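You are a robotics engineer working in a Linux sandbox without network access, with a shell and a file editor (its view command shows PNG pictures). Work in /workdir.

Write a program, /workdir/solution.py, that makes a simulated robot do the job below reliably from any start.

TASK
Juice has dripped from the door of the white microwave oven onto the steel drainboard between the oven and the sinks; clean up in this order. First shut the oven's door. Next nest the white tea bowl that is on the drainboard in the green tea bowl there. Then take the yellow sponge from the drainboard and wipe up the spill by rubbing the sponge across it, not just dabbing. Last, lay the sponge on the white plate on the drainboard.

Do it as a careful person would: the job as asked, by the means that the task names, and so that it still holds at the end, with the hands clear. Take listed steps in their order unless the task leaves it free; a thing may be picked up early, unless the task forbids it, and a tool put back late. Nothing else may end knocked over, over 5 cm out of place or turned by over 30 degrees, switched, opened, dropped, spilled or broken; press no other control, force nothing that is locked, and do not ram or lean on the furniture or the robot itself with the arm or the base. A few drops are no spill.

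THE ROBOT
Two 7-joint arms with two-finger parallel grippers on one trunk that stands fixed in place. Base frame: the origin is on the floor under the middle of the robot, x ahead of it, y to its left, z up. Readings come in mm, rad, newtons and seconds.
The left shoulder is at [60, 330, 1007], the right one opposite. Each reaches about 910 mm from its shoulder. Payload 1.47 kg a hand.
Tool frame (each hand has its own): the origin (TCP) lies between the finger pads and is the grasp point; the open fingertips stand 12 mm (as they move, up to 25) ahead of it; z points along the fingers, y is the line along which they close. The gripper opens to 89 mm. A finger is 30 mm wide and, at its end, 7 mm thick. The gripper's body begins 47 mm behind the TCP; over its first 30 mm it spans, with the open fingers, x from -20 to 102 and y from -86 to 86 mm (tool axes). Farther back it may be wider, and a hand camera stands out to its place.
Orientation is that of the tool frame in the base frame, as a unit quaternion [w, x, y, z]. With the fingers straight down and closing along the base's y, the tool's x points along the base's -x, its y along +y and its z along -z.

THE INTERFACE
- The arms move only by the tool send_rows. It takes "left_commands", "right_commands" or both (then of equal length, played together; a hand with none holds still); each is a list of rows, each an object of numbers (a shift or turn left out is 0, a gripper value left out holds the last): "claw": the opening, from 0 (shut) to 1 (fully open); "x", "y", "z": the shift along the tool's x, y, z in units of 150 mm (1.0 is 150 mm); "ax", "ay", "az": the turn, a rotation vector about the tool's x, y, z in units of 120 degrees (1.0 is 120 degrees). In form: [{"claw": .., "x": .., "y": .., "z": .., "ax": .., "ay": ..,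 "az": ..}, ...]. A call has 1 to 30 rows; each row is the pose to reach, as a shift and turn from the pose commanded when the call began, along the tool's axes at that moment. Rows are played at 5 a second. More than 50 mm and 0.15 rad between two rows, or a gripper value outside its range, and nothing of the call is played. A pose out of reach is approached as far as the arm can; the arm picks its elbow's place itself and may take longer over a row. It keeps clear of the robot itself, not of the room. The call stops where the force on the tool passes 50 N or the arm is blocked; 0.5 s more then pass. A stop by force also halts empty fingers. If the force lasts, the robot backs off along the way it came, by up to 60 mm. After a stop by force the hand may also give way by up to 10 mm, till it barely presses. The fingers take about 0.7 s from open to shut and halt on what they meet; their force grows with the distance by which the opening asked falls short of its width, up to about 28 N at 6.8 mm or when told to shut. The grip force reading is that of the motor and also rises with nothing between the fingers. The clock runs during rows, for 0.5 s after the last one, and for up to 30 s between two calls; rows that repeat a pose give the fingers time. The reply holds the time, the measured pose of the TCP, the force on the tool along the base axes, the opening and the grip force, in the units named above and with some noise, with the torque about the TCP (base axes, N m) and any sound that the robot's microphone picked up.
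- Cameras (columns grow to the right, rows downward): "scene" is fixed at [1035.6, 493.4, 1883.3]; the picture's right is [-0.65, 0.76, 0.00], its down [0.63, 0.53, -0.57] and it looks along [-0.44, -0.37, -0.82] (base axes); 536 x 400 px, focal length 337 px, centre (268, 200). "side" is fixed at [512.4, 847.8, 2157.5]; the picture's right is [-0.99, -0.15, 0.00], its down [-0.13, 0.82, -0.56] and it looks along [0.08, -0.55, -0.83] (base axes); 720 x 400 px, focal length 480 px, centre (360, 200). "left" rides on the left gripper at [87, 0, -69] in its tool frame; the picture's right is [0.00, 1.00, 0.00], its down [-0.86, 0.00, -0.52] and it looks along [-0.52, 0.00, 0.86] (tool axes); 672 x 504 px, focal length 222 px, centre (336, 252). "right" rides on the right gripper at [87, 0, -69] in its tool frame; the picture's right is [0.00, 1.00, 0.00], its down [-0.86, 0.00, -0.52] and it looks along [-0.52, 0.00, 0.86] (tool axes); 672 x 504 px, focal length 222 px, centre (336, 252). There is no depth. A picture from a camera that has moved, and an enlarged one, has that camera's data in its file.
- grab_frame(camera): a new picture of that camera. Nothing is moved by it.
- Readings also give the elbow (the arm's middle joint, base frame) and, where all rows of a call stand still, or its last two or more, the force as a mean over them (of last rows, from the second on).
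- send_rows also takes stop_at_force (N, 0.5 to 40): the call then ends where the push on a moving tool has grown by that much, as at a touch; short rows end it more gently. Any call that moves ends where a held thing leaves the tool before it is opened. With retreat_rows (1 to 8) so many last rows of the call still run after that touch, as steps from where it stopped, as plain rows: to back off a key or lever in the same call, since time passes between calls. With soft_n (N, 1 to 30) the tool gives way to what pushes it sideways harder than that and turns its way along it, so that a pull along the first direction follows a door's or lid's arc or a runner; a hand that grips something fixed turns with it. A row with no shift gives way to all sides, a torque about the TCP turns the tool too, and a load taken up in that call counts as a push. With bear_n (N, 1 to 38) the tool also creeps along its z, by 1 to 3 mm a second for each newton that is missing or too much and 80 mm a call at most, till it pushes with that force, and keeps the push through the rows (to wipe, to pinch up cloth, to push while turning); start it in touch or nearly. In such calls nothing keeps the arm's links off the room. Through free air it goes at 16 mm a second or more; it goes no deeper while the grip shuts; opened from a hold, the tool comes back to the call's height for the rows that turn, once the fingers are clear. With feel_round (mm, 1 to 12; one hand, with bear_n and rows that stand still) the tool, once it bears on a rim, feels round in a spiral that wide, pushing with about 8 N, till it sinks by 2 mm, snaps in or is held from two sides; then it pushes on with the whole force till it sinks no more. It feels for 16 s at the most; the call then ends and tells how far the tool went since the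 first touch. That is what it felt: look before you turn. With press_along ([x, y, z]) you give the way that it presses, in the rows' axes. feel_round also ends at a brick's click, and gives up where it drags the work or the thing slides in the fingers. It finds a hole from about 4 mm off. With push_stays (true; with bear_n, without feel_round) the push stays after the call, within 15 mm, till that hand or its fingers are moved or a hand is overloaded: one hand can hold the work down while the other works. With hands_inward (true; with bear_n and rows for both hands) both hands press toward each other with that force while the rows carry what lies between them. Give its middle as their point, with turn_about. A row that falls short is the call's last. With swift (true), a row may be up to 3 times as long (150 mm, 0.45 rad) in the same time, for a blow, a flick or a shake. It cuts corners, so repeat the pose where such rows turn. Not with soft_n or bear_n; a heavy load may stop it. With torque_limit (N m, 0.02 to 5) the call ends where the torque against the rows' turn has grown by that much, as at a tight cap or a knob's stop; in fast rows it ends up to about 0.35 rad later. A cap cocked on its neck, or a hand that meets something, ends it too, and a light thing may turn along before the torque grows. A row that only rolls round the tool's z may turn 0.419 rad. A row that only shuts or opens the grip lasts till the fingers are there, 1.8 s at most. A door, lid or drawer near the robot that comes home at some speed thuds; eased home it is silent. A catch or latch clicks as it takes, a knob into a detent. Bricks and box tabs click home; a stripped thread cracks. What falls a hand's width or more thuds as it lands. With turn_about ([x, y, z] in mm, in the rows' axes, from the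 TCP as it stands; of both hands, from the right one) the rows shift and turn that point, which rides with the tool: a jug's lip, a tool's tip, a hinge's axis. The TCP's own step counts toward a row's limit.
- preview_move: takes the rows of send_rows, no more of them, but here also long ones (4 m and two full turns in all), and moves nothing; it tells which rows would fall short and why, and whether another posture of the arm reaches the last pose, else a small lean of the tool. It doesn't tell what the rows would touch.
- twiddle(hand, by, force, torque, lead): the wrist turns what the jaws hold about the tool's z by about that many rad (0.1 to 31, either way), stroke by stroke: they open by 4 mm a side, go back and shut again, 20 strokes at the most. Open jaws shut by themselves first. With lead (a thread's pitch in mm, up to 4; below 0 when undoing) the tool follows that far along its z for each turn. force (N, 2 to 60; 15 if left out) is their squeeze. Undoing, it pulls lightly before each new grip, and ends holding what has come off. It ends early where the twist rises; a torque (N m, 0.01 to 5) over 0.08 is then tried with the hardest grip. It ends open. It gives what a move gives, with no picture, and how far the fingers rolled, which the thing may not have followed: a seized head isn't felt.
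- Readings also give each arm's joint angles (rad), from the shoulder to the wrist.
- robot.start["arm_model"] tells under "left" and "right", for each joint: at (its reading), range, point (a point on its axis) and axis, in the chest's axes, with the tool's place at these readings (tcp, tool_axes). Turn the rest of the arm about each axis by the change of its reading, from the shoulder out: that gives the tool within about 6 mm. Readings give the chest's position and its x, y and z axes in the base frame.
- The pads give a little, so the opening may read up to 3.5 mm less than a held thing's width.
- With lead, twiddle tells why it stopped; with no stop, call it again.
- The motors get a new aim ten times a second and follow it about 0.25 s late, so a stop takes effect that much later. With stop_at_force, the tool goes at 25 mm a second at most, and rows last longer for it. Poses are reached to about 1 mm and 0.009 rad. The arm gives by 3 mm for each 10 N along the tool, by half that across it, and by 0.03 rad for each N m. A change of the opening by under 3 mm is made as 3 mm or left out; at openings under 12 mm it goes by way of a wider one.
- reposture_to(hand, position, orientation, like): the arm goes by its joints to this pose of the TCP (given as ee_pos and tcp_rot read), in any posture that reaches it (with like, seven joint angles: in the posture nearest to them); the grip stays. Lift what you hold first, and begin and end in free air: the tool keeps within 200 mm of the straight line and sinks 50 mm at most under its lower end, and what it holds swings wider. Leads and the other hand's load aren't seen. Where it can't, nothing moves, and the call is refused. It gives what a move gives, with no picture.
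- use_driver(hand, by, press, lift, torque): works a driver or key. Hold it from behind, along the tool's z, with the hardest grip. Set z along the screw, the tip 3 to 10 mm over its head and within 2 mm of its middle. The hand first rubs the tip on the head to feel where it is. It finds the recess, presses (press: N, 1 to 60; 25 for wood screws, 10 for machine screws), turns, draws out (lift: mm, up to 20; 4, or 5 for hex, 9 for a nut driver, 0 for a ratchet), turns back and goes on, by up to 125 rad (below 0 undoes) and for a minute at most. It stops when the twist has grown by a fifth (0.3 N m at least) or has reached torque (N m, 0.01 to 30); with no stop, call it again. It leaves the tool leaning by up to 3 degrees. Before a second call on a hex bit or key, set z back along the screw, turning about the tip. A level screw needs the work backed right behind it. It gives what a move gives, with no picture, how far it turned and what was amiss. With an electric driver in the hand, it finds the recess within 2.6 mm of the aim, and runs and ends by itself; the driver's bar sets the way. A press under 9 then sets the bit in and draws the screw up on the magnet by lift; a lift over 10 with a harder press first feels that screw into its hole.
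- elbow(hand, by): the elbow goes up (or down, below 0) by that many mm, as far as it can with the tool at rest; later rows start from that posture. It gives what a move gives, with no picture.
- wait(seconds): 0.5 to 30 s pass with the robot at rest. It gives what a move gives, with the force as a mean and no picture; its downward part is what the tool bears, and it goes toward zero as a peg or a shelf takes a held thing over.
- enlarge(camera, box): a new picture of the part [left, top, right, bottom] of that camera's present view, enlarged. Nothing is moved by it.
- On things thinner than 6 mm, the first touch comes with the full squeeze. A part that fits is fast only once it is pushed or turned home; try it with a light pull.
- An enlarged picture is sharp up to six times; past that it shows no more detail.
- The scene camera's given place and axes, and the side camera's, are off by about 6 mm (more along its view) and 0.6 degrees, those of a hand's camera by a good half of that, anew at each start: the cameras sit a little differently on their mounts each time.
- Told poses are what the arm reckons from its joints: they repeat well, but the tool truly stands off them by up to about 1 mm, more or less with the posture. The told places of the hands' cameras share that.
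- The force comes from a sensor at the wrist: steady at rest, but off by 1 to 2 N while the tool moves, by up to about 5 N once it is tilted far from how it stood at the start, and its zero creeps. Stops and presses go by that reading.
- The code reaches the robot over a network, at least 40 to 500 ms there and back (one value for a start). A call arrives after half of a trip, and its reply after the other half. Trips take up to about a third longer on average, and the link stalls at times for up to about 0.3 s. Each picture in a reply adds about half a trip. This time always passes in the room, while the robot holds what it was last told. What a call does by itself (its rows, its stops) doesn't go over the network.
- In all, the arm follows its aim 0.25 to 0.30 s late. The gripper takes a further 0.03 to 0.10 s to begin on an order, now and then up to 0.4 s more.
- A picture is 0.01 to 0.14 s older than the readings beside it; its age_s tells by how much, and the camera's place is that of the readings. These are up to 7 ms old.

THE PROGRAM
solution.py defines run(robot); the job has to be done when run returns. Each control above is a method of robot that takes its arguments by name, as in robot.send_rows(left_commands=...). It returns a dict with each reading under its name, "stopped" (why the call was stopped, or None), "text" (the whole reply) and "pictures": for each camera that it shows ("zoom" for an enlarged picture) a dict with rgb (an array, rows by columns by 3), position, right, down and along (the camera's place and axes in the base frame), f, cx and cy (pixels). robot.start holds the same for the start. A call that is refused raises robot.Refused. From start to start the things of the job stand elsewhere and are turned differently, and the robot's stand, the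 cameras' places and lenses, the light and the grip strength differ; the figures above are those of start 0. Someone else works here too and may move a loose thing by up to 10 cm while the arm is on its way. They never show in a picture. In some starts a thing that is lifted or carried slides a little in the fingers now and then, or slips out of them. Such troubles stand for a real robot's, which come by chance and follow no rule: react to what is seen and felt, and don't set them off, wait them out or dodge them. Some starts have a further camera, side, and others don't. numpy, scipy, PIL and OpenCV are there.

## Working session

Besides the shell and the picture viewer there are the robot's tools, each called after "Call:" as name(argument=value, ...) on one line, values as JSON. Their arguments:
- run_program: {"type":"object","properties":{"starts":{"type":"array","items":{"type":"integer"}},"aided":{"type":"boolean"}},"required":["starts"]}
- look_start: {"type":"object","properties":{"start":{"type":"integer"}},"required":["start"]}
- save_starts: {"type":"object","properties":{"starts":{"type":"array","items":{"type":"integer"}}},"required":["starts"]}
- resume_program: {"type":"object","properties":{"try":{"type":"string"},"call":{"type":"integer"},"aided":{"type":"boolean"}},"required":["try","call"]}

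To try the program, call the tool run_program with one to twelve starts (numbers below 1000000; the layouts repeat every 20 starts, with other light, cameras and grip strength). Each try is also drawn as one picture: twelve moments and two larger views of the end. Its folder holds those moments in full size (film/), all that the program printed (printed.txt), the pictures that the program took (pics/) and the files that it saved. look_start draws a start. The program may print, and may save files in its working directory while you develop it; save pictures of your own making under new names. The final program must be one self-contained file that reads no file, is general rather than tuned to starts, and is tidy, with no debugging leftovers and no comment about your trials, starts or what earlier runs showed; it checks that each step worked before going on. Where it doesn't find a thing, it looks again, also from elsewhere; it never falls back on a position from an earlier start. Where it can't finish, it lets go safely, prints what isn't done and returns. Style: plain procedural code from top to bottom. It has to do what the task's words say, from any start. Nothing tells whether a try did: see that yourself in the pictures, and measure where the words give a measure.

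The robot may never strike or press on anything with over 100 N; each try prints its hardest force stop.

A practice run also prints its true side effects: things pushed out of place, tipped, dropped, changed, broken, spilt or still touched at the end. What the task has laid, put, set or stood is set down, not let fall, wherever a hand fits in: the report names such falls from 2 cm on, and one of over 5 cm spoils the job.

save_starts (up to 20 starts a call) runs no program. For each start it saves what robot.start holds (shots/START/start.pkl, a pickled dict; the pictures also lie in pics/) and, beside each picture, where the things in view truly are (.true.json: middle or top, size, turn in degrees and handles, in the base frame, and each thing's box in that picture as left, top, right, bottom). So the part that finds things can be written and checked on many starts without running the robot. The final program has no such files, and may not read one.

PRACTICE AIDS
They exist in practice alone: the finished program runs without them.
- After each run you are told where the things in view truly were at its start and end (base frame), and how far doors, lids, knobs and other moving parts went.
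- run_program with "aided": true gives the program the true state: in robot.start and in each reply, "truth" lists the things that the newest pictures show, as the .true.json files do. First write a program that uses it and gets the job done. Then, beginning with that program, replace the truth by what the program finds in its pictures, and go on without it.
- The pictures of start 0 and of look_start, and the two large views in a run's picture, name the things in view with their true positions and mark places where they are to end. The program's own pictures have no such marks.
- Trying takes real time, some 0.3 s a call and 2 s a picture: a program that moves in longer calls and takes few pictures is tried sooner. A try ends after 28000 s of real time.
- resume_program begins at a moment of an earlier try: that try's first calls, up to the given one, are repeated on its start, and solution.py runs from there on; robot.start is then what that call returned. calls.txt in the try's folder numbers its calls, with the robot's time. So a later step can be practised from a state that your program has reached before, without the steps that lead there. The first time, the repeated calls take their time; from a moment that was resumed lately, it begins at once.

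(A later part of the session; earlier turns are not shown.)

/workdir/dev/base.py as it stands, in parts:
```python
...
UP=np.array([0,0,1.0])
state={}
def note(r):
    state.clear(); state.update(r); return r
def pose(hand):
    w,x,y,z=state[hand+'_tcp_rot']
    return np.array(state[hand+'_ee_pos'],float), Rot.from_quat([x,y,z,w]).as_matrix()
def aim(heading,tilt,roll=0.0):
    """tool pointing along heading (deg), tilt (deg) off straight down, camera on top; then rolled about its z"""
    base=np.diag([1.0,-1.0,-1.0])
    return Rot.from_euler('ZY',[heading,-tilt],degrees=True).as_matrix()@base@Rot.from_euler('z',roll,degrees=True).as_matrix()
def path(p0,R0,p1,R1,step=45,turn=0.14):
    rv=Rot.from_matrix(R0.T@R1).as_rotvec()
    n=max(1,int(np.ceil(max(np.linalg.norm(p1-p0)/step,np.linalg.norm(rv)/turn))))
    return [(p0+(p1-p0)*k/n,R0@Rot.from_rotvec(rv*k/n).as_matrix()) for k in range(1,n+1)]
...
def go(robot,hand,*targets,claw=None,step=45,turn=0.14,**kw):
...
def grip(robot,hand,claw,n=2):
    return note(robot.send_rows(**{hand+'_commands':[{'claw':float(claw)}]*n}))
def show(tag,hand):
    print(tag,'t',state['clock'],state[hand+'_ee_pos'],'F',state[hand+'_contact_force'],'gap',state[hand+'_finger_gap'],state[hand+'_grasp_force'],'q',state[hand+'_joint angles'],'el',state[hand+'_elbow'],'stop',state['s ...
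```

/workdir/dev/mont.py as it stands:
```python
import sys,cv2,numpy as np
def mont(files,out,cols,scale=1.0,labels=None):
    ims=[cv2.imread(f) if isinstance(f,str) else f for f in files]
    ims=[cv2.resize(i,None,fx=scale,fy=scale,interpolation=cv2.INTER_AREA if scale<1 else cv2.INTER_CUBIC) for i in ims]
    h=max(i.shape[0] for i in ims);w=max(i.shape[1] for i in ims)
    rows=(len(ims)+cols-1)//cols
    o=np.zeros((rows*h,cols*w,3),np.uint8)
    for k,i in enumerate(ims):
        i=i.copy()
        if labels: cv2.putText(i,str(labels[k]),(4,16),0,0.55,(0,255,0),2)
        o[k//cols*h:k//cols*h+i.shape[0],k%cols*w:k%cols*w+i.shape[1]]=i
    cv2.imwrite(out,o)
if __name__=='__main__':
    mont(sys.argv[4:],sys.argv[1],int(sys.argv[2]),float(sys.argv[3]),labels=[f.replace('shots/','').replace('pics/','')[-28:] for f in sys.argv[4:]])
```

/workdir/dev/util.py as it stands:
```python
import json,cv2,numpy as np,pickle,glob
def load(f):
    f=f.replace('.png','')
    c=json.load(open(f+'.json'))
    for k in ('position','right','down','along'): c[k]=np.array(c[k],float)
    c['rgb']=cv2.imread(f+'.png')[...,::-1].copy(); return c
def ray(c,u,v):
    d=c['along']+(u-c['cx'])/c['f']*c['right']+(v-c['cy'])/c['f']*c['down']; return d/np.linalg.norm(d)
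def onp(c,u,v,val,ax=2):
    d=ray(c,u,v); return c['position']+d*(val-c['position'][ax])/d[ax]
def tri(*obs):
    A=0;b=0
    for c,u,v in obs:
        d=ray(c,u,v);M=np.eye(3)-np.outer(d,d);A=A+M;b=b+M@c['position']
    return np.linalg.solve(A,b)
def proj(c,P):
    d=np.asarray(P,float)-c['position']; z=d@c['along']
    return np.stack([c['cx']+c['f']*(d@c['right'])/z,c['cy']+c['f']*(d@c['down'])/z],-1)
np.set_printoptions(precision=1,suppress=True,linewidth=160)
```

View /workdir/dev/m1.png

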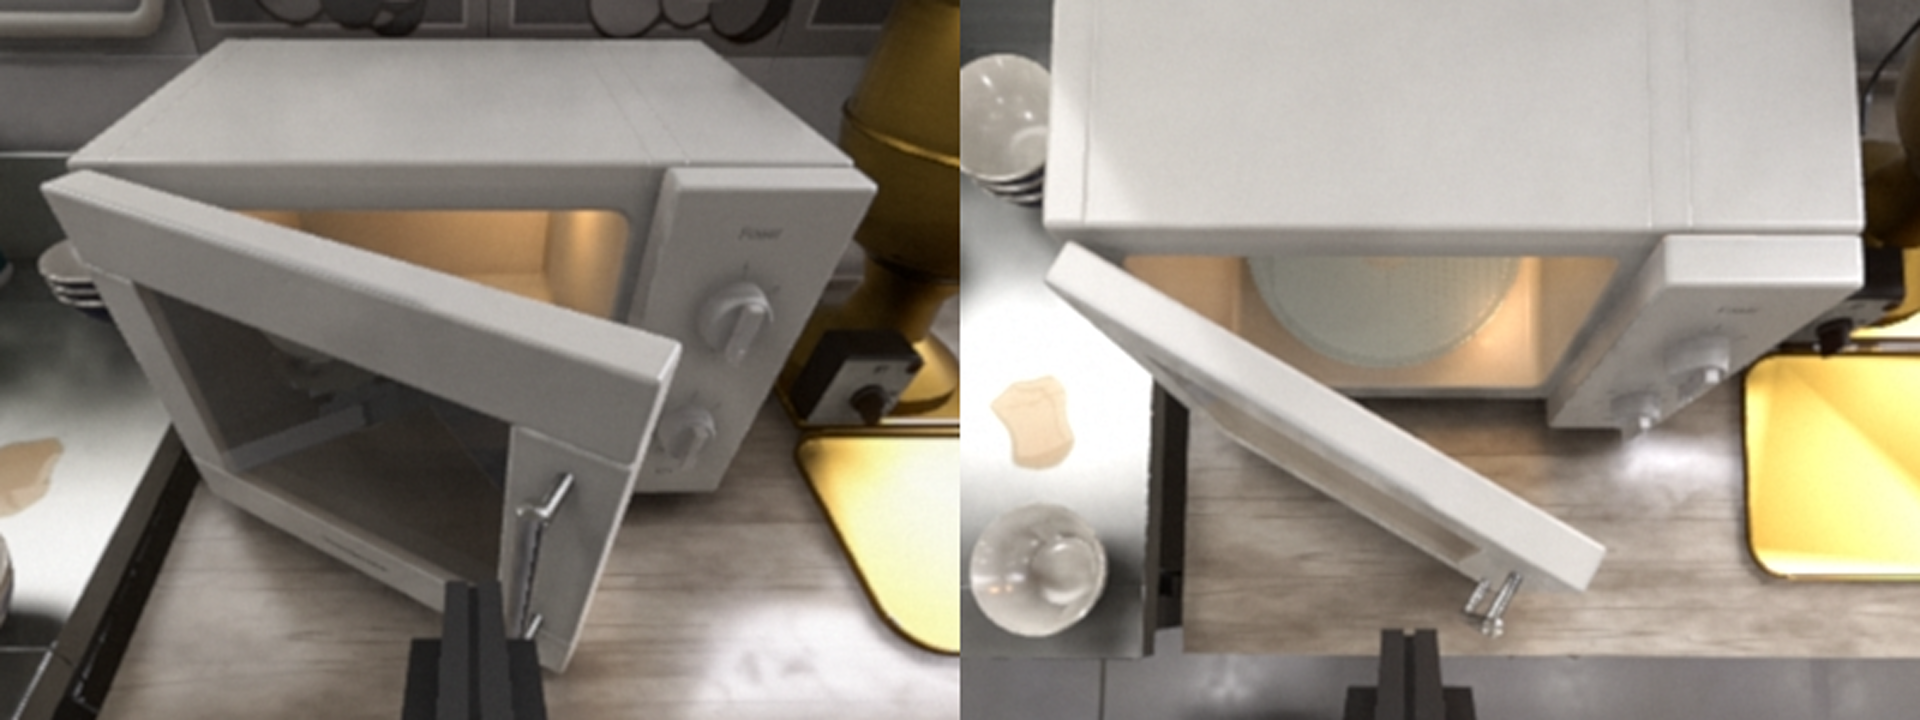

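```bash
cd /workdir; cat >> dev/base.py <<'E'
def proj(c,P):
    d=np.asarray(P,float)-c['position']; z=d@c['along']
    return np.stack([c['cx']+c['f']*(d@c['right'])/z,c['cy']+c['f']*(d@c['down'])/z],-1)
def tip(gap): return 12+np.sqrt(55**2-(35.465-(89-gap)/2)**2)-42.04
def unit(deg): return np.array([np.cos(np.radians(deg)),np.sin(np.radians(deg)),0])
def extra():
    return [l for l in state['text'].split('\n') if not l.startswith(('left_','right_','chest','clock','left joints','right joints'))]
def tr(name):
    return [{k:v for k,v in t.items() if k in('centre','yaw','tilt','now','corners','top_z')} for t in state.get('truth',[]) if t['name']==name]
E
cat > dev/e3.py <<'E'
def run(robot):
    note(robot.start)
    H=np.array([724,-97,1050.])
    def door(a,off=0):
        R=aim(-a*0.5,55)
        c=H+unit(-90-a)*315-unit(-a)*off
        return c-R@np.array([15,0,24.5]),R
    go(robot,'right',([400,-450,1250],aim(-90,0)),([450,-350,1250],aim(0,20)),([480,-330,1150],aim(-15,50)),door(30,30),claw=0); show('e','right')
    for a in (25,15,8,4,2,1,0,-1,-2):
        go(robot,'right',door(a),stop_at_force=15,step=10); show(f'door {a}','right'); print(extra())
        if state['stopped']: break
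    robot.grab_frame(camera='right')
    go(robot,'right',door(0,40),([520,-300,1250],aim(0,35)))
    g=robot.grab_frame(camera='right'); print([t for t in g['truth'] if 'door' in t['name']])
    go(robot,'right',([400,-500,1250],aim(0,20)))
    W=np.array([573,16,903.]);G=np.array([888,230,903.])
    def hold(c,hd,depth=20,tilt=22):
        R=aim(hd,tilt,-90)
        return c-unit(hd)*54+R[:,2]*(depth-24.5),R
    p,R=hold(W,-25); print(R)
    go(robot,'left',(p-R[:,2]*60+UP*60,R),(p-R[:,2]*50,R),claw=0.35); show('pre','left')
    robot.grab_frame(camera='left')
    go(robot,'left',(p,R),stop_at_force=5); show('down','left')
    grip(robot,'left',0); show('grip','left')
    robot.grab_frame(camera='left')
    go(robot,'left',(p+UP*70,R),step=15); show('lift','left'); note(robot.wait(seconds=.5)); show('w','left'); print(state['left_ft_torque'])
    g=robot.grab_frame(camera='left'); print([t for t in g['truth'] if 'bowl' in t['name']])
    q,S=hold(G,-7)
    go(robot,'left',(q+UP*70,S),step=25); show('over','left')
    g=robot.grab_frame(camera='left'); print([t for t in g['truth'] if 'bowl' in t['name']])
    go(robot,'left',(q+UP*12,S),stop_at_force=3,step=4); show('touch','left')
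    g=robot.grab_frame(camera='left'); print([t for t in g['truth'] if 'bowl' in t['name']])
    p,R=pose('left')
    go(robot,'left',(p+UP*2,R))
    grip(robot,'left',0.2); show('open','left'); print(extra())
    go(robot,'left',(p-R[:,2]*50,R),step=10); show('away','left')
    g=robot.grab_frame(camera='left'); print([t for t in g['truth'] if 'bowl' in t['name']])
    go(robot,'left',([750,350,1050],aim(0,40))); show('away','left')
    g=robot.grab_frame(camera='left')
E
cat dev/base.py dev/e3.py > solution.py
```

```text
(no output)
```

Call:
run_program(starts=[0], aided=true)

```text
start 0: the program crashed; ended at 28 s after 12 calls; force stops 0; side effects: none; picture: runs/004_start0/film.png
truly, at the start (base frame, mm): microwave door middle [650.0, -253.0, 946.0], turned to 30.0 degrees (shut 0.0, open 100.0); tea bowl middle [573.0, 16.0, 877.0], turned -82.0 degrees; tea bowl middle [888.0, 230.0, 877.0], turned 106.0 degrees; sponge middle [880.0, 420.0, 868.0]; plate middle [613.0, 415.0, 864.0], turned -99.0 degrees; microwave power dial middle [710.0, -499.0, 999.0], turned to 180.0 degrees (shut 0.0, open 180.0)
truly, at the end (base frame, mm): microwave door middle [738.0, -269.0, 946.0], turned to -0.0 degrees (shut 0.0, open 100.0); tea bowl middle [573.0, 16.0, 877.0], turned -82.0 degrees; tea bowl middle [888.0, 230.0, 877.0], turned 106.0 degrees; sponge middle [880.0, 420.0, 868.0]; plate middle [613.0, 415.0, 864.0], turned -99.0 degrees; microwave power dial middle [710.0, -499.0, 999.0], turned to 180.0 degrees (shut 0.0, open 180.0)
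truly, parts that move: microwave door turns from 0 (shut) to 100 (open) degrees: 30 at the start, -0 to 30 on the way, -0 at the end; microwave power dial turns from 0 (shut) to 180 (open) degrees: 180 at the start, 180 to 180 on the way, 180 at the end; microwave timer dial turns from 0 (shut) to 300 (open) degrees: 0 at the start, 0 to 0 on the way, 0 at the end; microwave turntable turns from 0 (shut) to 90 (open) degrees: 0 at the start, 0 to 0 on the way, 0 at the end; samovar tap key turns from 0 (shut) to 90 (open) degrees: 0 at the start, 0 to 0 on the way, 0 at the end; samovar switch turns from 0 (shut) to 90 (open) degrees: 0 at the start, 0 to 0 on the way, 0 at the end
e t 8.0 [512.8, -347.9, 1051.5] F [0.4, -0.1, 0.2] gap 0.0 22.9 q [-0.408, -0.592, 0.326, 2.754, -0.478, 0.009, 0.698] el [-44.8, -266.0, 1277.9] stop None []
door 25 t 11.2 [562.3, -376.5, 1052.5] F [0.4, -0.3, 0.3] gap 0.0 22.9 q [-0.457, -0.363, 0.279, 2.604, -0.515, -0.082, 0.604] el [15.1, -291.9, 1299.0] stop None []
[]
door 15 t 14.3 [614.3, -396.7, 1051.6] F [0.4, 0.1, 0.2] gap 0.0 22.6 q [-0.148, -0.148, -0.056, 2.438, -0.464, -0.115, 0.417] el [68.1, -333.9, 1304.9] stop None []
[]
door 8 t 16.8 [651.7, -407.6, 1052.2] F [-0.1, -0.1, 0.1] gap 0.0 22.4 q [1.056, -0.077, -1.18, 2.33, 0.01, -0.124, -0.103] el [101.0, -356.1, 1301.0] stop None []
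[]
door 4 t 18.3 [658.1, -407.7, 1050.9] F [0.2, 0.4, 0.4] gap 0.0 23.0 q [1.365, -0.103, -1.475, 2.304, 0.068, -0.11, -0.187] el [106.0, -365.0, 1298.9] stop stopped in row 3 (right hand): the force on the tool changed by as much as was asked; the commanded pose now lies on the row's line, as far along as the tool got []
['heard: click', "stopped in row 3 (right hand): the force on the tool changed by as much as was asked; the commanded pose now lies on the row's line, as far along as the tool got"]
[{'name': 'microwave door', 'centre': [738.0, -269.0, 946.0], 'handles': [[686.0, -414.0, 946.0]], 'moves': 'turns', 'axis': [0.0, 0.0, -1.0], 'pivot': [724.0, -97.0, 940.0], 'now': -0.0, 'shut_open': [0.0, 100.0]}]
[[ 4.22618262e-01  8.40313947e-01  3.39508873e-01]
 [ 9.06307787e-01 -3.91844829e-01 -1.58315587e-01]
 [ 8.31793730e-17  3.74606593e-01 -9.27183855e-01]]
Traceback (most recent call last):
  File "solution.py", line 70, in run
    go(robot,'left',(p-R[:,2]*60+UP*60,R),(p-R[:,2]*50,R),claw=0.35); show('pre','left')
    ~~^^^^^^^^^^^^^^^^^^^^^^^^^^^^^^^^^^^^^^^^^^^^^^^^^^^^^^^^^^^^^^
  File "solution.py", line 33, in go
    r=note(robot.send_rows(**{hand+'_commands':rows(hand,poses[:n],claw)},**kw))
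           ~~~~~~~~~~~~~~~^^^^^^^^^^^^^^^^^^^^^^^^^^^^^^^^^^^^^^^^^^^^^^^^^^^^^
Refused: row 1 steps farther than a row can; nothing moved
```

```bash
cd /workdir; python3 - <<'E'
s=open('dev/e3.py').read()
s=s.replace("for a in (25,15,8,4,2,1,0,-1,-2):","for a in (25,15,10,9,8,7.5,7,6.5,6,5,4,3,2,1,0,-.5,-1):")
s=s.replace("stop_at_force=15,step=10); show(f'door {a}','right'); print(extra())\n        if state['stopped']: break","stop_at_force=15,step=10); print(a,state['right_ee_pos'],state['right_contact_force'],extra(),tr('microwave door'))\n        if a in (10,8,7,6,4): print([t['now'] for t in robot.grab_frame(camera='right')['truth'] if 'door' in t['name']])")
s=s.replace("    p,R=hold(W,-25); print(R)\n","    p,R=hold(W,-25)\n    go(robot,'left',([430,200,1200],aim(-90,0)),([450,200,1200],aim(0,20)))\n")
open('dev/e3.py','w').write(s)
E
cat dev/base.py dev/e3.py > solution.py
```

```text
(no output)
```

Call:
run_program(starts=[0], aided=true)

```text
start 0: the program ran to its end; ended at 81 s after 48 calls; force stops 3, the hardest at 70 N; side effects: none; picture: runs/005_start0/film.png
truly, at the start (base frame, mm): microwave door middle [650.0, -253.0, 946.0], turned to 30.0 degrees (shut 0.0, open 100.0); tea bowl middle [573.0, 16.0, 877.0], turned -82.0 degrees; tea bowl middle [888.0, 230.0, 877.0], turned 106.0 degrees; sponge middle [880.0, 420.0, 868.0]; plate middle [613.0, 415.0, 864.0], turned -99.0 degrees; microwave power dial middle [710.0, -499.0, 999.0], turned to 180.0 degrees (shut 0.0, open 180.0)
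truly, at the end (base frame, mm): microwave door middle [738.0, -269.0, 946.0], turned to -0.0 degrees (shut 0.0, open 100.0); tea bowl middle [888.0, 231.0, 890.0], turned -64.0 degrees; tea bowl middle [892.0, 231.0, 877.0], turned 110.0 degrees; sponge middle [880.0, 420.0, 868.0]; plate middle [613.0, 415.0, 864.0], turned -99.0 degrees; spray bottle trigger middle [993.0, 270.0, 1075.0], turned to -0.0 degrees (shut 0.0, open 20.0); spray bottle middle [1030.0, 270.0, 985.0], turned 0.0 degrees; washing-up liquid middle [1050.0, 430.0, 962.0], turned -90.0 degrees; tea bowl middle [960.0, 50.0, 901.0], turned 58.0 degrees; microwave power dial middle [710.0, -499.0, 999.0], turned to 180.0 degrees (shut 0.0, open 180.0); tea bowl middle [960.0, 50.0, 889.0], turned 59.0 degrees; tea bowl middle [960.0, 49.0, 877.0], turned -157.0 degrees
truly, parts that move: microwave door turns from 0 (shut) to 100 (open) degrees: 30 at the start, -0 to 30 on the way, -0 at the end; microwave power dial turns from 0 (shut) to 180 (open) degrees: 180 at the start, 180 to 180 on the way, 180 at the end; microwave timer dial turns from 0 (shut) to 300 (open) degrees: 0 at the start, 0 to 0 on the way, 0 at the end; microwave turntable turns from 0 (shut) to 90 (open) degrees: 0 at the start, 0 to 0 on the way, 0 at the end; samovar tap key turns from 0 (shut) to 90 (open) degrees: 0 at the start, 0 to 0 on the way, 0 at the end; samovar switch turns from 0 (shut) to 90 (open) degrees: 0 at the start, 0 to 0 on the way, 0 at the end; glasswasher program dial turns from 0 (shut) to 240 (open) degrees: 0 at the start, 0 to 0 on the way, 0 at the end; spray bottle trigger turns from 0 (shut) to 20 (open) degrees: -0 at the start, -0 to -0 on the way, -0 at the end
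name': 'tea bowl', 'centre': [960.0, 50.0, 889.0], 'size': [114.0, 108.0, 53.0], 'yaw': 59.0, 'tilt': 0, 'foot_top_z': [862.0, 915.0]}, {'name': 'tea bowl', 'centre': [960.0, 49.0, 877.0], 'size': [114.0, 108.0, 53.0], 'yaw': -157.0, 'tilt': 0, 'foot_top_z': [850.0, 903.0]}]
touch t 71.3 [833.1, 236.7, 927.0] F [0.3, 0.4, -0.5] gap 4.4 26.1 q [0.164, 0.923, -0.093, 0.915, 0.099, 0.925, 1.527] el [322.2, 291.2, 1142.1] stop stopped in row 15 (left hand): the force on the tool changed by as much as was asked; the commanded pose now lies on the row's line, as far along as the tool got []
[{'name': 'tea bowl', 'centre': [887.0, 231.0, 896.0], 'size': [114.0, 108.0, 53.0], 'yaw': -64.0, 'tilt': 1, 'foot_top_z': [868.0, 924.0]}, {'name': 'tea bowl', 'centre': [892.0, 230.0, 878.0], 'size': [114.0, 108.0, 53.0], 'yaw': 107.0, 'tilt': 3, 'foot_top_z': [847.0, 909.0]}, {'name': 'tea bowl', 'centre': [960.0, 50.0, 901.0], 'size': [114.0, 108.0, 53.0], 'yaw': 58.0, 'tilt': 0, 'foot_top_z': [874.0, 927.0]}, {'name': 'tea bowl', 'centre': [960.0, 50.0, 889.0], 'size': [114.0, 108.0, 53.0], 'yaw': 59.0, 'tilt': 0, 'foot_top_z': [862.0, 915.0]}, {'name': 'tea bowl', 'centre': [960.0, 49.0, 877.0], 'size': [114.0, 108.0, 53.0], 'yaw': -157.0, 'tilt': 0, 'foot_top_z': [850.0, 903.0]}]
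open t 75.2 [832.6, 237.5, 928.8] F [0.0, 0.2, 0.7] gap 17.9 0.1 q [0.164, 0.918, -0.093, 0.92, 0.099, 0.923, 1.525] el [322.0, 292.1, 1144.0] stop None []
['stops so far: 3, the hardest at 70 N']
away t 77.2 [814.6, 239.1, 973.0] F [0.0, 0.5, 0.3] gap 17.9 0.0 q [0.173, 0.798, -0.099, 1.002, 0.096, 0.962, 1.525] el [303.0, 292.9, 1174.0] stop None []
[{'name': 'tea bowl', 'centre': [888.0, 231.0, 890.0], 'size': [114.0, 108.0, 53.0], 'yaw': -64.0, 'tilt': 6, 'foot_top_z': [856.0, 925.0]}, {'name': 'tea bowl', 'centre': [892.0, 231.0, 877.0], 'size': [114.0, 108.0, 53.0], 'yaw': 110.0, 'tilt': 0, 'foot_top_z': [850.0, 903.0]}, {'name': 'tea bowl', 'centre': [960.0, 50.0, 901.0], 'size': [114.0, 108.0, 53.0], 'yaw': 58.0, 'tilt': 0, 'foot_top_z': [874.0, 927.0]}, {'name': 'tea bowl', 'centre': [960.0, 50.0, 889.0], 'size': [114.0, 108.0, 53.0], 'yaw': 59.0, 'tilt': 0, 'foot_top_z': [862.0, 915.0]}, {'name': 'tea bowl', 'centre': [960.0, 49.0, 877.0], 'size': [114.0, 108.0, 53.0], 'yaw': -157.0, 'tilt': 0, 'foot_top_z': [850.0, 903.0]}]
away t 80.8 [748.9, 348.7, 1050.2] F [-0.1, 0.4, 0.8] gap 17.9 0.1 q [-0.15, 0.281, 0.131, 1.761, -0.045, 0.398, -0.002] el [191.0, 342.9, 1274.0] stop None []
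```

```bash
cd /workdir; cut -c1-260 runs/005_start0/printed.txt | head -42; P=runs/005_start0/pics; ls $P/*.png | tail -12;  python3 dev/mont.py dev/m1.png 3 1 $(ls $P/*left.png | tail -7 | head -6)
```

```text
e t 8.0 [512.8, -347.9, 1051.5] F [0.4, -0.1, 0.2] gap 0.0 22.9 q [-0.408, -0.592, 0.326, 2.754, -0.478, 0.009, 0.698] el [-44.8, -266.0, 1277.9] stop None []
25 [562.3, -376.5, 1052.5] [0.4, -0.3, 0.3] [] [{'centre': [680.0, -264.0, 946.0], 'now': 19.4}]
15 [614.3, -396.7, 1051.6] [0.4, 0.1, 0.2] [] [{'centre': [710.0, -269.0, 946.0], 'now': 9.1}]
10 [641.1, -405.6, 1052.0] [0.2, -0.1, 0.1] [] [{'centre': [725.0, -270.0, 946.0], 'now': 4.4}]
[4.4]
9 [646.0, -406.0, 1051.1] [0.4, -0.1, 0.4] [] [{'centre': [730.0, -270.0, 946.0], 'now': 2.7}]
8 [651.2, -405.9, 1052.6] [0.0, 0.2, 0.2] [] [{'centre': [730.0, -270.0, 946.0], 'now': 2.5}]
[2.5]
7.5 [654.4, -406.3, 1052.1] [-5.8, 2.0, 4.4] [] [{'centre': [732.0, -270.0, 946.0], 'now': 2.1}]
7 [656.6, -406.7, 1052.4] [-11.7, 4.0, 6.9] [] [{'centre': [733.0, -269.0, 946.0], 'now': 1.7}]
[1.6]
6.5 [660.3, -407.6, 1052.4] [-9.7, 4.5, 6.9] [] [{'centre': [735.0, -269.0, 946.0], 'now': 1.0}]
6 [662.8, -408.1, 1052.3] [-9.1, 5.4, 8.4] ['heard: click'] [{'centre': [736.0, -269.0, 946.0], 'now': 0.5}]
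[0.5]
5 [666.1, -408.4, 1052.2] [-11.6, 1.7, 5.6] ["stopped in row 1 (right hand): the force on the tool changed by as much as was asked; the commanded pose now lies on the row's line, as far along as the tool got"] [{'centre': [738.0, -269.0, 946.0], 'now': -0.0}]
4 [666.4, -408.3, 1052.4] [-17.5, 1.4, 7.8] ["stopped in row 1 (right hand): the force on the tool changed by as much as was asked; the commanded pose now lies on the row's line, as far along as the tool got"] [{'centre': [738.0, -269.0, 946.0], 'now': -0.0}]
[-0.0]
3 [666.5, -408.1, 1052.8] [-25.5, 2.8, 13.2] ["stopped in row 2 (right hand): the force on the tool changed by as much as was asked; the commanded pose now lies on the row's line, as far along as the tool got"] [{'centre': [738.0, -269.0, 946.0], 'now': -0.0}]
2 [667.9, -410.9, 1051.8] [-7.9, -1.3, 3.6] ['stops so far: 1, the hardest at 58 N', 'stopped in row 2 (right hand): the force on the tool passed its limit at 58 N (the readings are from after the stop); the commanded pose is now the measured one'] [{'centre':
1 [667.3, -408.7, 1053.0] [-19.6, 1.7, 8.8] ['stops so far: 2, the hardest at 59 N', 'stopped in row 2 (right hand): the force on the tool passed its limit at 59 N (the readings are from after the stop); the commanded pose is now the measured one'] [{'centre':
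0 [667.1, -408.5, 1053.0] [-10.7, 2.1, 5.3] ['stops so far: 2, the hardest at 59 N', "stopped in row 1 (right hand): the force on the tool changed by as much as was asked; the commanded pose now lies on the row's line, as far along as the tool got"] [{'centre'
-0.5 [667.5, -408.8, 1053.2] [-19.1, 2.4, 9.6] ['stops so far: 2, the hardest at 59 N', "stopped in row 2 (right hand): the force on the tool changed by as much as was asked; the commanded pose now lies on the row's line, as far along as the tool got"] [{'cent
-1 [668.1, -409.2, 1053.2] [-25.9, 2.6, 12.5] ['stops so far: 3, the hardest at 70 N', 'stopped in row 2 (right hand): the force on the tool passed its limit at 70 N (the readings are from after the stop); the commanded pose is now the measured one'] [{'centre
[{'name': 'microwave door', 'centre': [738.0, -269.0, 946.0], 'handles': [[686.0, -414.0, 946.0]], 'moves': 'turns', 'axis': [0.0, 0.0, -1.0], 'pivot': [724.0, -97.0, 940.0], 'now': -0.0, 'shut_open': [0.0, 100.0]}]
pre t 52.6 [506.1, 47.8, 954.7] F [-0.2, 0.2, -0.3] gap 30.7 0.0 q [0.469, -0.021, 0.105, 2.241, -0.093, 0.543, 1.778] el [99.1, 303.9, 1301.2] stop None []
down t 56.1 [522.3, 39.1, 906.6] F [-0.4, 0.4, 0.3] gap 30.7 0.1 q [0.469, 0.115, 0.099, 2.232, -0.14, 0.419, 1.815] el [134.0, 287.0, 1292.0] stop None []
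grip t 57.8 [522.4, 39.0, 907.1] F [-0.3, -0.2, 1.0] gap 4.4 26.0 q [0.471, 0.113, 0.098, 2.232, -0.148, 0.417, 1.822] el [134.0, 287.0, 1292.0] stop None []
lift t 60.4 [522.5, 39.8, 976.4] F [-0.2, 0.3, -0.8] gap 4.4 26.1 q [0.466, 0.009, 0.108, 2.14, -0.093, 0.616, 1.772] el [105.9, 300.1, 1299.8] stop None []
w t 61.7 [522.5, 39.8, 976.0] F [-0.2, 0.5, -0.9] gap 4.4 26.2 q [0.466, 0.009, 0.108, 2.14, -0.093, 0.614, 1.773] el [105.9, 300.1, 1299.8] stop None []
[-0.03, 0.02, -0.02]
[{'name': 'tea bowl', 'centre': [572.0, 18.0, 945.0], 'size': [114.0, 108.0, 53.0], 'yaw': -82.0, 'tilt': 0, 'foot_top_z': [918.0, 972.0]}, {'name': 'tea bowl', 'centre': [888.0, 230.0, 877.0], 'size': [114.0, 108.0, 53.0], 'yaw': 106.0, 'tilt': 0, 'foot_top_z
over t 66.9 [832.6, 236.3, 977.3] F [-0.2, 0.5, -0.4] gap 4.4 26.3 q [0.159, 0.944, -0.096, 0.731, 0.089, 1.089, 1.539] el [324.9, 293.0, 1135.8] stop None []
[{'name': 'tea bowl', 'centre': [887.0, 231.0, 946.0], 'size': [114.0, 108.0, 53.0], 'yaw': -63.0, 'tilt': 1, 'foot_top_z': [919.0, 974.0]}, {'name': 'tea bowl', 'centre': [888.0, 230.0, 877.0], 'size': [114.0, 108.0, 53.0], 'yaw': 106.0, 'tilt': 0, 'foot_top_
touch t 71.3 [833.1, 236.7, 927.0] F [0.3, 0.4, -0.5] gap 4.4 26.1 q [0.164, 0.923, -0.093, 0.915, 0.099, 0.925, 1.527] el [322.2, 291.2, 1142.1] stop stopped in row 15 (left hand): the force on the tool changed by as much as was asked; the commanded pose now 
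[{'name': 'tea bowl', 'centre': [887.0, 231.0, 896.0], 'size': [114.0, 108.0, 53.0], 'yaw': -64.0, 'tilt': 1, 'foot_top_z': [868.0, 924.0]}, {'name': 'tea bowl', 'centre': [892.0, 230.0, 878.0], 'size': [114.0, 108.0, 53.0], 'yaw': 107.0, 'tilt': 3, 'foot_top_
open t 75.2 [832.6, 237.5, 928.8] F [0.0, 0.2, 0.7] gap 17.9 0.1 q [0.164, 0.918, -0.093, 0.92, 0.099, 0.923, 1.525] el [322.0, 292.1, 1144.0] stop None []
['stops so far: 3, the hardest at 70 N']
away t 77.2 [814.6, 239.1, 973.0] F [0.0, 0.5, 0.3] gap 17.9 0.0 q [0.173, 0.798, -0.099, 1.002, 0.096, 0.962, 1.525] el [303.0, 292.9, 1174.0] stop None []
[{'name': 'tea bowl', 'centre': [888.0, 231.0, 890.0], 'size': [114.0, 108.0, 53.0], 'yaw': -64.0, 'tilt': 6, 'foot_top_z': [856.0, 925.0]}, {'name': 'tea bowl', 'centre': [892.0, 231.0, 877.0], 'size': [114.0, 108.0, 53.0], 'yaw': 110.0, 'tilt': 0, 'foot_top_
away t 80.8 [748.9, 348.7, 1050.2] F [-0.1, 0.4, 0.8] gap 17.9 0.1 q [-0.15, 0.281, 0.131, 1.761, -0.045, 0.398, -0.002] el [191.0, 342.9, 1274.0] stop None []
runs/005_start0/pics/015_right.png
runs/005_start0/pics/019_right.png
runs/005_start0/pics/022_right.png
runs/005_start0/pics/031_right.png
runs/005_start0/pics/033_right.png
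runs/005_start0/pics/040_left.png
runs/005_start0/pics/044_left.png
runs/005_start0/pics/048_left.png
runs/005_start0/pics/051_left.png
runs/005_start0/pics/053_left.png
runs/005_start0/pics/058_left.png
runs/005_start0/pics/061_left.png
```

View /workdir/dev/m1.png

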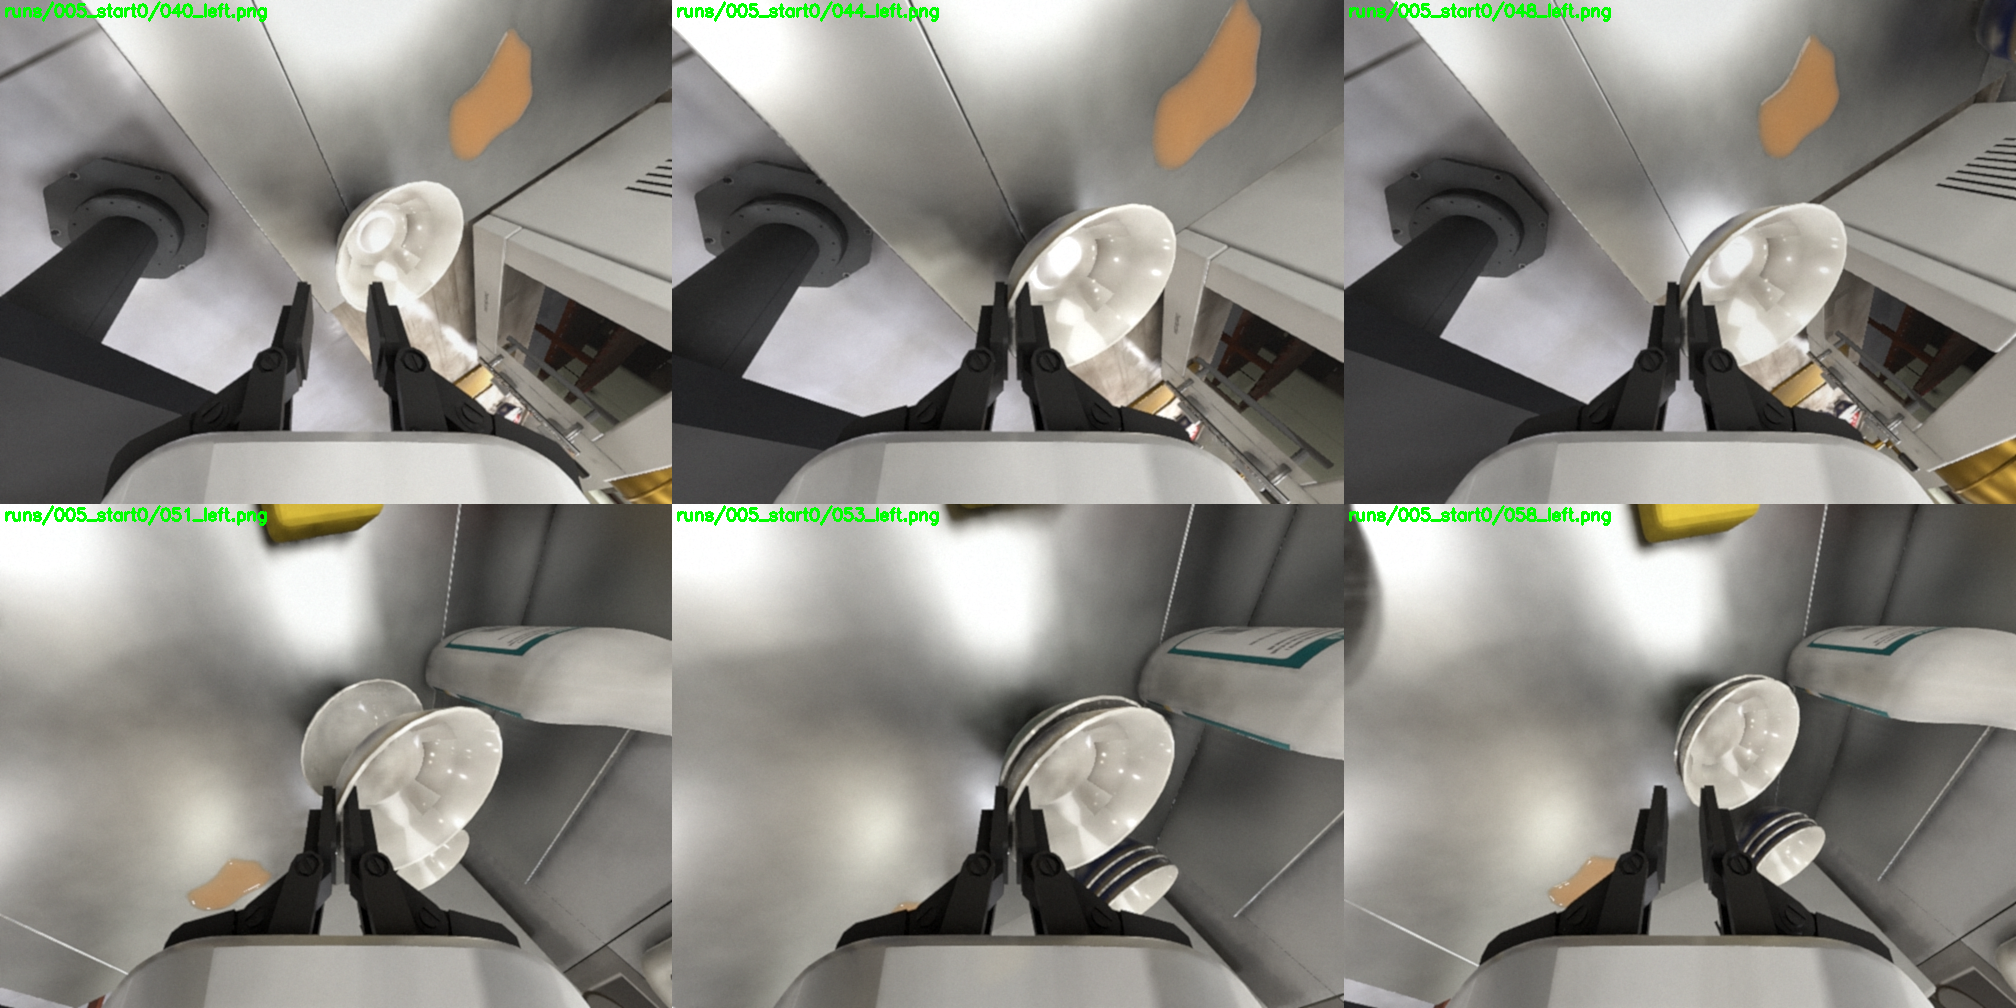

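```bash
cd /workdir; cat > dev/e4.py <<'E'
def sp(robot,tag):
    g=robot.grab_frame(camera='left')
    t=[t for t in g['truth'] if t['name']=='sponge']
    if not t: print(tag,'unseen'); return
    t=t[0]; c=np.array(t['corners']); d=c[3]-c[0]+c[2]-c[1]
    print(tag,t['centre'],'yaw %.0f'%np.degrees(np.arctan2(d[1],d[0])),t['top_z'],c[:,2],'|',state['left_ee_pos'],state['left_contact_force'],state['left_finger_gap'],state['left_grasp_force'],state['stopped'])
    return np.array(t['centre']),np.degrees(np.arctan2(d[1],d[0]))
def run(robot):
    note(robot.start)
    go(robot,'left',([430,200,1200],aim(-90,0)),([450,200,1200],aim(0,20)),([800,420,1000],aim(0,45)),claw=.5)
    c,a=sp(robot,'start')
    def at(x,y,z,hd,tilt=45,gap=45):
        R=aim(hd,tilt); return np.array([x,y,z])-R@np.array([-15,0,tip(gap)]),R
    go(robot,'left',at(880,420,895,0))
    for z in (886,883,880,877):
        go(robot,'left',at(880,420,z,0),step=3,stop_at_force=6); sp(robot,f'press {z}')
    go(robot,'left',at(850,420,877,0),step=5); sp(robot,'drag')
    go(robot,'left',at(850,420,877,-30),step=5,turn=.05); sp(robot,'twist')
    go(robot,'left',at(850,420,910,-30),step=5); sp(robot,'up')
    go(robot,'left',at(850,420,910,25))
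    go(robot,'left',at(850,420,879,25),step=4); sp(robot,'press')
    go(robot,'left',at(850,420,879,-30),step=5,turn=.05); sp(robot,'twist')
    go(robot,'left',at(850,420,930,-30),step=5); c,a=sp(robot,'up')
E
cat dev/base.py dev/e4.py > solution.py
```

```text
(no output)
```

Call:
run_program(starts=[0], aided=true)

```text
start 0: the program ran to its end; ended at 44 s after 25 calls; force stops 0; side effects: none; picture: runs/006_start0/film.png
truly, at the start (base frame, mm): microwave door middle [650.0, -253.0, 946.0], turned to 30.0 degrees (shut 0.0, open 100.0); tea bowl middle [573.0, 16.0, 877.0], turned -82.0 degrees; tea bowl middle [888.0, 230.0, 877.0], turned 106.0 degrees; sponge middle [880.0, 420.0, 868.0]; plate middle [613.0, 415.0, 864.0], turned -99.0 degrees; microwave power dial middle [710.0, -499.0, 999.0], turned to 180.0 degrees (shut 0.0, open 180.0)
truly, at the end (base frame, mm): microwave door middle [650.0, -253.0, 946.0], turned to 30.0 degrees (shut 0.0, open 100.0); tea bowl middle [573.0, 16.0, 877.0], turned -82.0 degrees; tea bowl middle [888.0, 230.0, 877.0], turned 106.0 degrees; sponge middle [847.0, 420.0, 868.0]; plate middle [613.0, 415.0, 864.0], turned -99.0 degrees; washing-up liquid middle [1050.0, 430.0, 962.0], turned -90.0 degrees; spray bottle middle [1030.0, 270.0, 985.0], turned 0.0 degrees; spray bottle trigger middle [993.0, 270.0, 1075.0], turned to -0.0 degrees (shut 0.0, open 20.0); tea bowl middle [960.0, 50.0, 901.0], turned 58.0 degrees; tea bowl middle [960.0, 50.0, 889.0], turned 59.0 degrees; tea bowl middle [960.0, 49.0, 877.0], turned -157.0 degrees; microwave power dial middle [710.0, -499.0, 999.0], turned to 180.0 degrees (shut 0.0, open 180.0)
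truly, parts that move: microwave door turns from 0 (shut) to 100 (open) degrees: 30 at the start, 30 to 30 on the way, 30 at the end; microwave power dial turns from 0 (shut) to 180 (open) degrees: 180 at the start, 180 to 180 on the way, 180 at the end; spray bottle trigger turns from 0 (shut) to 20 (open) degrees: -0 at the start, -0 to -0 on the way, -0 at the end; hot tap lever turns from 0 (shut) to 90 (open) degrees: 0 at the start, 0 to 0 on the way, 0 at the end; glasswasher program dial turns from 0 (shut) to 240 (open) degrees: 0 at the start, 0 to 0 on the way, 0 at the end
start [880.0, 420.0, 868.0] yaw 94 885.0 [872. 875. 872. 875.] | [801.0, 418.6, 1001.4] [-0.3, 0.3, 0.2] 44.7 0.1 None
press 886 [880.0, 420.0, 868.0] yaw 94 885.0 [872. 863. 863. 860.] | [873.6, 420.0, 912.4] [0.0, 0.3, 0.8] 44.7 0.0 None
press 883 [880.0, 420.0, 867.0] yaw 94 885.0 [863. 863. 863. 860.] | [874.3, 419.9, 910.4] [-0.4, 0.5, 1.8] 44.7 0.2 None
press 880 [880.0, 420.0, 867.0] yaw 94 885.0 [863. 863. 863. 860.] | [874.1, 419.7, 908.5] [-0.8, 0.4, 3.7] 44.7 0.5 None
press 877 [880.0, 420.0, 867.0] yaw 94 885.0 [863. 863. 863. 860.] | [874.6, 420.0, 905.9] [-0.4, 0.3, 5.5] 44.7 0.3 None
drag [856.0, 420.0, 868.0] yaw 95 889.0 [869. 859. 856. 872.] | [845.4, 419.6, 905.3] [2.5, 0.5, 6.1] 44.7 0.1 None
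twist [850.0, 418.0, 867.0] yaw 161 887.0 [866. 863. 861. 870.] | [844.1, 423.0, 903.8] [0.2, -0.2, 7.0] 44.7 0.4 None
up [848.0, 419.0, 868.0] yaw 156 885.0 [863. 872. 860. 872.] | [844.3, 423.0, 931.9] [-0.2, 0.5, 0.3] 44.7 0.0 None
press [848.0, 419.0, 867.0] yaw 156 885.0 [863. 863. 860. 864.] | [844.8, 417.7, 908.5] [-0.5, 0.1, 3.2] 44.7 0.2 None
twist [847.0, 420.0, 867.0] yaw 107 885.0 [863. 864. 860. 863.] | [844.7, 423.5, 907.2] [-0.1, 0.6, 4.1] 44.7 0.3 None
up [847.0, 420.0, 868.0] yaw 103 885.0 [863. 863. 860. 863.] | [844.9, 422.9, 953.3] [0.2, 0.2, 0.4] 44.7 0.1 None
```

```bash
cd /workdir; python3 - <<'E'
import sys; sys.path.insert(0,'dev')
from util import *
c=load('runs/002_start0/pics/005_zoom')
for u,v in [(1103-672,243),(1160-672,217),(1182-672,280),(1148-672,302),(1145-672,260)]: print(onp(c,u,v,850))
print('board edge',onp(c,1250-672,200,850),onp(c,1258-672,473,850), 'sink',onp(load('runs/002_start0/pics/004_left'),163,150,850))
E
cat > dev/e5.py <<'E'
def sp(robot,tag):
    g=robot.grab_frame(camera='left')
    t=[t for t in g['truth'] if t['name']=='sponge'][0]
    print(tag,t['centre'],t['top_z'],'|',state['left_ee_pos'],state['left_contact_force'],state['left_finger_gap'],state['left_grasp_force'],extra())
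def run(robot):
    note(robot.start)
    def at(x,y,z,hd,tilt=40,gap=45):
        R=aim(hd,tilt); return np.array([x,y,z])-R@np.array([-15,0,tip(gap)]),R
    go(robot,'left',at(840,420,920,13),claw=1)
    go(robot,'left',at(847,420,861,13),step=10); sp(robot,'down')
    for g in (55,50,45,40):
        grip(robot,'left',g/89); sp(robot,f'grip {g}')
    go(robot,'left',at(847,420,960,13),step=15); sp(robot,'lift')
    go(robot,'left',at(680,80,960,-25),step=30); sp(robot,'over')
    go(robot,'left',at(690,120,870,-25),step=20)
    for z in (864,861,858,855):
        go(robot,'left',at(690,120,z,-25),step=3,stop_at_force=10); sp(robot,f'press {z}')
    go(robot,'left',at(690,120,858,-25))
    go(robot,'left',at(690,70,858,-25),step=8); sp(robot,'mid')
    go(robot,'left',at(700,10,858,-25),step=8); sp(robot,'end')
    go(robot,'left',at(690,100,960,-25),step=15); sp(robot,'up')
    go(robot,'left',at(640,100,1000,-25),step=15); sp(robot,'up')
E
cat dev/base.py dev/e5.py > solution.py
```

```text
[730.4 101.9 850. ]
[758.3  41.3 850. ]
[690.4  20.1 850. ]
[667.2  56.2 850. ]
[711.9  58.2 850. ]
board edge [776.3 -54.1 850. ] [491.  -50.8 850. ] sink [801.  571.3 850. ]
```

Call:
resume_program(try="runs/006_start0", call=25, aided=true)

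```text
start 0: the program ran to its end; ended at 87 s after 33 calls; force stops 0; side effects: sponge is still touched; picture: runs/007_start0/film.png
truly, at the start (base frame, mm): microwave door middle [650.0, -253.0, 946.0], turned to 30.0 degrees (shut 0.0, open 100.0); tea bowl middle [573.0, 16.0, 877.0], turned -82.0 degrees; tea bowl middle [888.0, 230.0, 877.0], turned 106.0 degrees; sponge middle [880.0, 420.0, 868.0]; plate middle [613.0, 415.0, 864.0], turned -99.0 degrees; microwave power dial middle [710.0, -499.0, 999.0], turned to 180.0 degrees (shut 0.0, open 180.0)
truly, at the end (base frame, mm): microwave door middle [650.0, -253.0, 946.0], turned to 30.0 degrees (shut 0.0, open 100.0); tea bowl middle [573.0, 16.0, 877.0], turned -82.0 degrees; tea bowl middle [888.0, 230.0, 877.0], turned 106.0 degrees; sponge middle [643.0, 99.0, 1001.0]; plate middle [613.0, 415.0, 864.0], turned -99.0 degrees; tea bowl middle [960.0, 50.0, 901.0], turned 58.0 degrees; tea bowl middle [960.0, 50.0, 889.0], turned 59.0 degrees; tea bowl middle [960.0, 49.0, 877.0], turned -157.0 degrees; spray bottle trigger middle [993.0, 270.0, 1075.0], turned to -0.0 degrees (shut 0.0, open 20.0); microwave power dial middle [710.0, -499.0, 999.0], turned to 180.0 degrees (shut 0.0, open 180.0); spray bottle middle [1030.0, 270.0, 985.0], turned 0.0 degrees
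truly, parts that move: microwave door turns from 0 (shut) to 100 (open) degrees: 30 at the start, 30 to 30 on the way, 30 at the end; microwave power dial turns from 0 (shut) to 180 (open) degrees: 180 at the start, 180 to 180 on the way, 180 at the end; spray bottle trigger turns from 0 (shut) to 20 (open) degrees: -0 at the start, -0 to -0 on the way, -0 at the end; hot tap lever turns from 0 (shut) to 90 (open) degrees: 0 at the start, 0 to 0 on the way, 0 at the end; glasswasher program dial turns from 0 (shut) to 240 (open) degrees: 0 at the start, 0 to 0 on the way, 0 at the end; microwave turntable turns from 0 (shut) to 90 (open) degrees: 0 at the start, 0 to 0 on the way, 0 at the end
down [847.0, 420.0, 868.0] 885.0 | [843.7, 419.0, 888.7] [0.1, 0.5, -0.1] 88.9 0.1 []
grip 55 [848.0, 421.0, 868.0] 885.0 | [843.5, 418.9, 889.2] [0.1, 0.1, 2.0] 55.9 3.6 []
grip 50 [848.0, 421.0, 868.0] 885.0 | [843.3, 418.9, 889.9] [-0.5, 0.1, 3.0] 49.1 6.3 []
grip 45 [848.0, 421.0, 868.0] 885.0 | [843.0, 418.9, 890.2] [-0.8, 0.0, 3.3] 46.8 6.6 []
grip 40 [849.0, 421.0, 868.0] 886.0 | [843.6, 419.0, 890.8] [-0.7, -0.1, 4.3] 42.1 7.5 []
lift [849.0, 421.0, 959.0] 977.0 | [843.6, 419.4, 985.2] [-0.2, 0.1, 0.0] 41.6 6.3 []
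over [682.0, 80.0, 960.0] 979.0 | [676.3, 82.9, 986.3] [0.2, 1.2, 0.1] 41.6 6.0 []
press 864 [692.0, 119.0, 868.0] 886.0 | [686.1, 121.4, 892.9] [0.4, -0.7, 2.7] 41.6 6.9 []
press 861 [692.0, 119.0, 867.0] 885.0 | [687.3, 121.8, 890.1] [-0.6, 0.0, 5.6] 42.1 8.0 []
press 858 [692.0, 119.0, 867.0] 885.0 | [687.4, 121.3, 887.8] [-1.2, 0.5, 8.1] 42.4 8.9 []
press 855 [692.0, 119.0, 867.0] 885.0 | [687.3, 121.0, 885.3] [-1.2, 0.6, 10.9] 42.4 10.1 []
mid [694.0, 77.0, 867.0] 886.0 | [688.1, 77.0, 884.8] [-0.2, 4.8, 9.7] 42.4 9.1 []
end [701.0, 11.0, 867.0] 886.0 | [696.0, 11.0, 885.1] [-1.1, 4.6, 9.3] 42.4 9.4 []
up [691.0, 95.0, 954.0] 973.0 | [686.2, 97.6, 980.0] [0.0, 0.2, -0.2] 41.6 6.5 []
up [642.0, 99.0, 1001.0] 1019.0 | [636.8, 101.4, 1026.9] [0.2, 0.6, -0.3] 41.6 6.4 []
```

```bash
cd /workdir; P=runs/007_start0/pics; F=($(ls $P/*left.png)); echo ${#F[@]}; n=${#F[@]}; python3 dev/mont.py dev/m1.png 3 0.9 ${F[$((n-15))]} ${F[$((n-10))]} ${F[$((n-9))]} ${F[$((n-4))]} ${F[$((n-2))]} ${F[$((n-1))]}
```

```text
16
```

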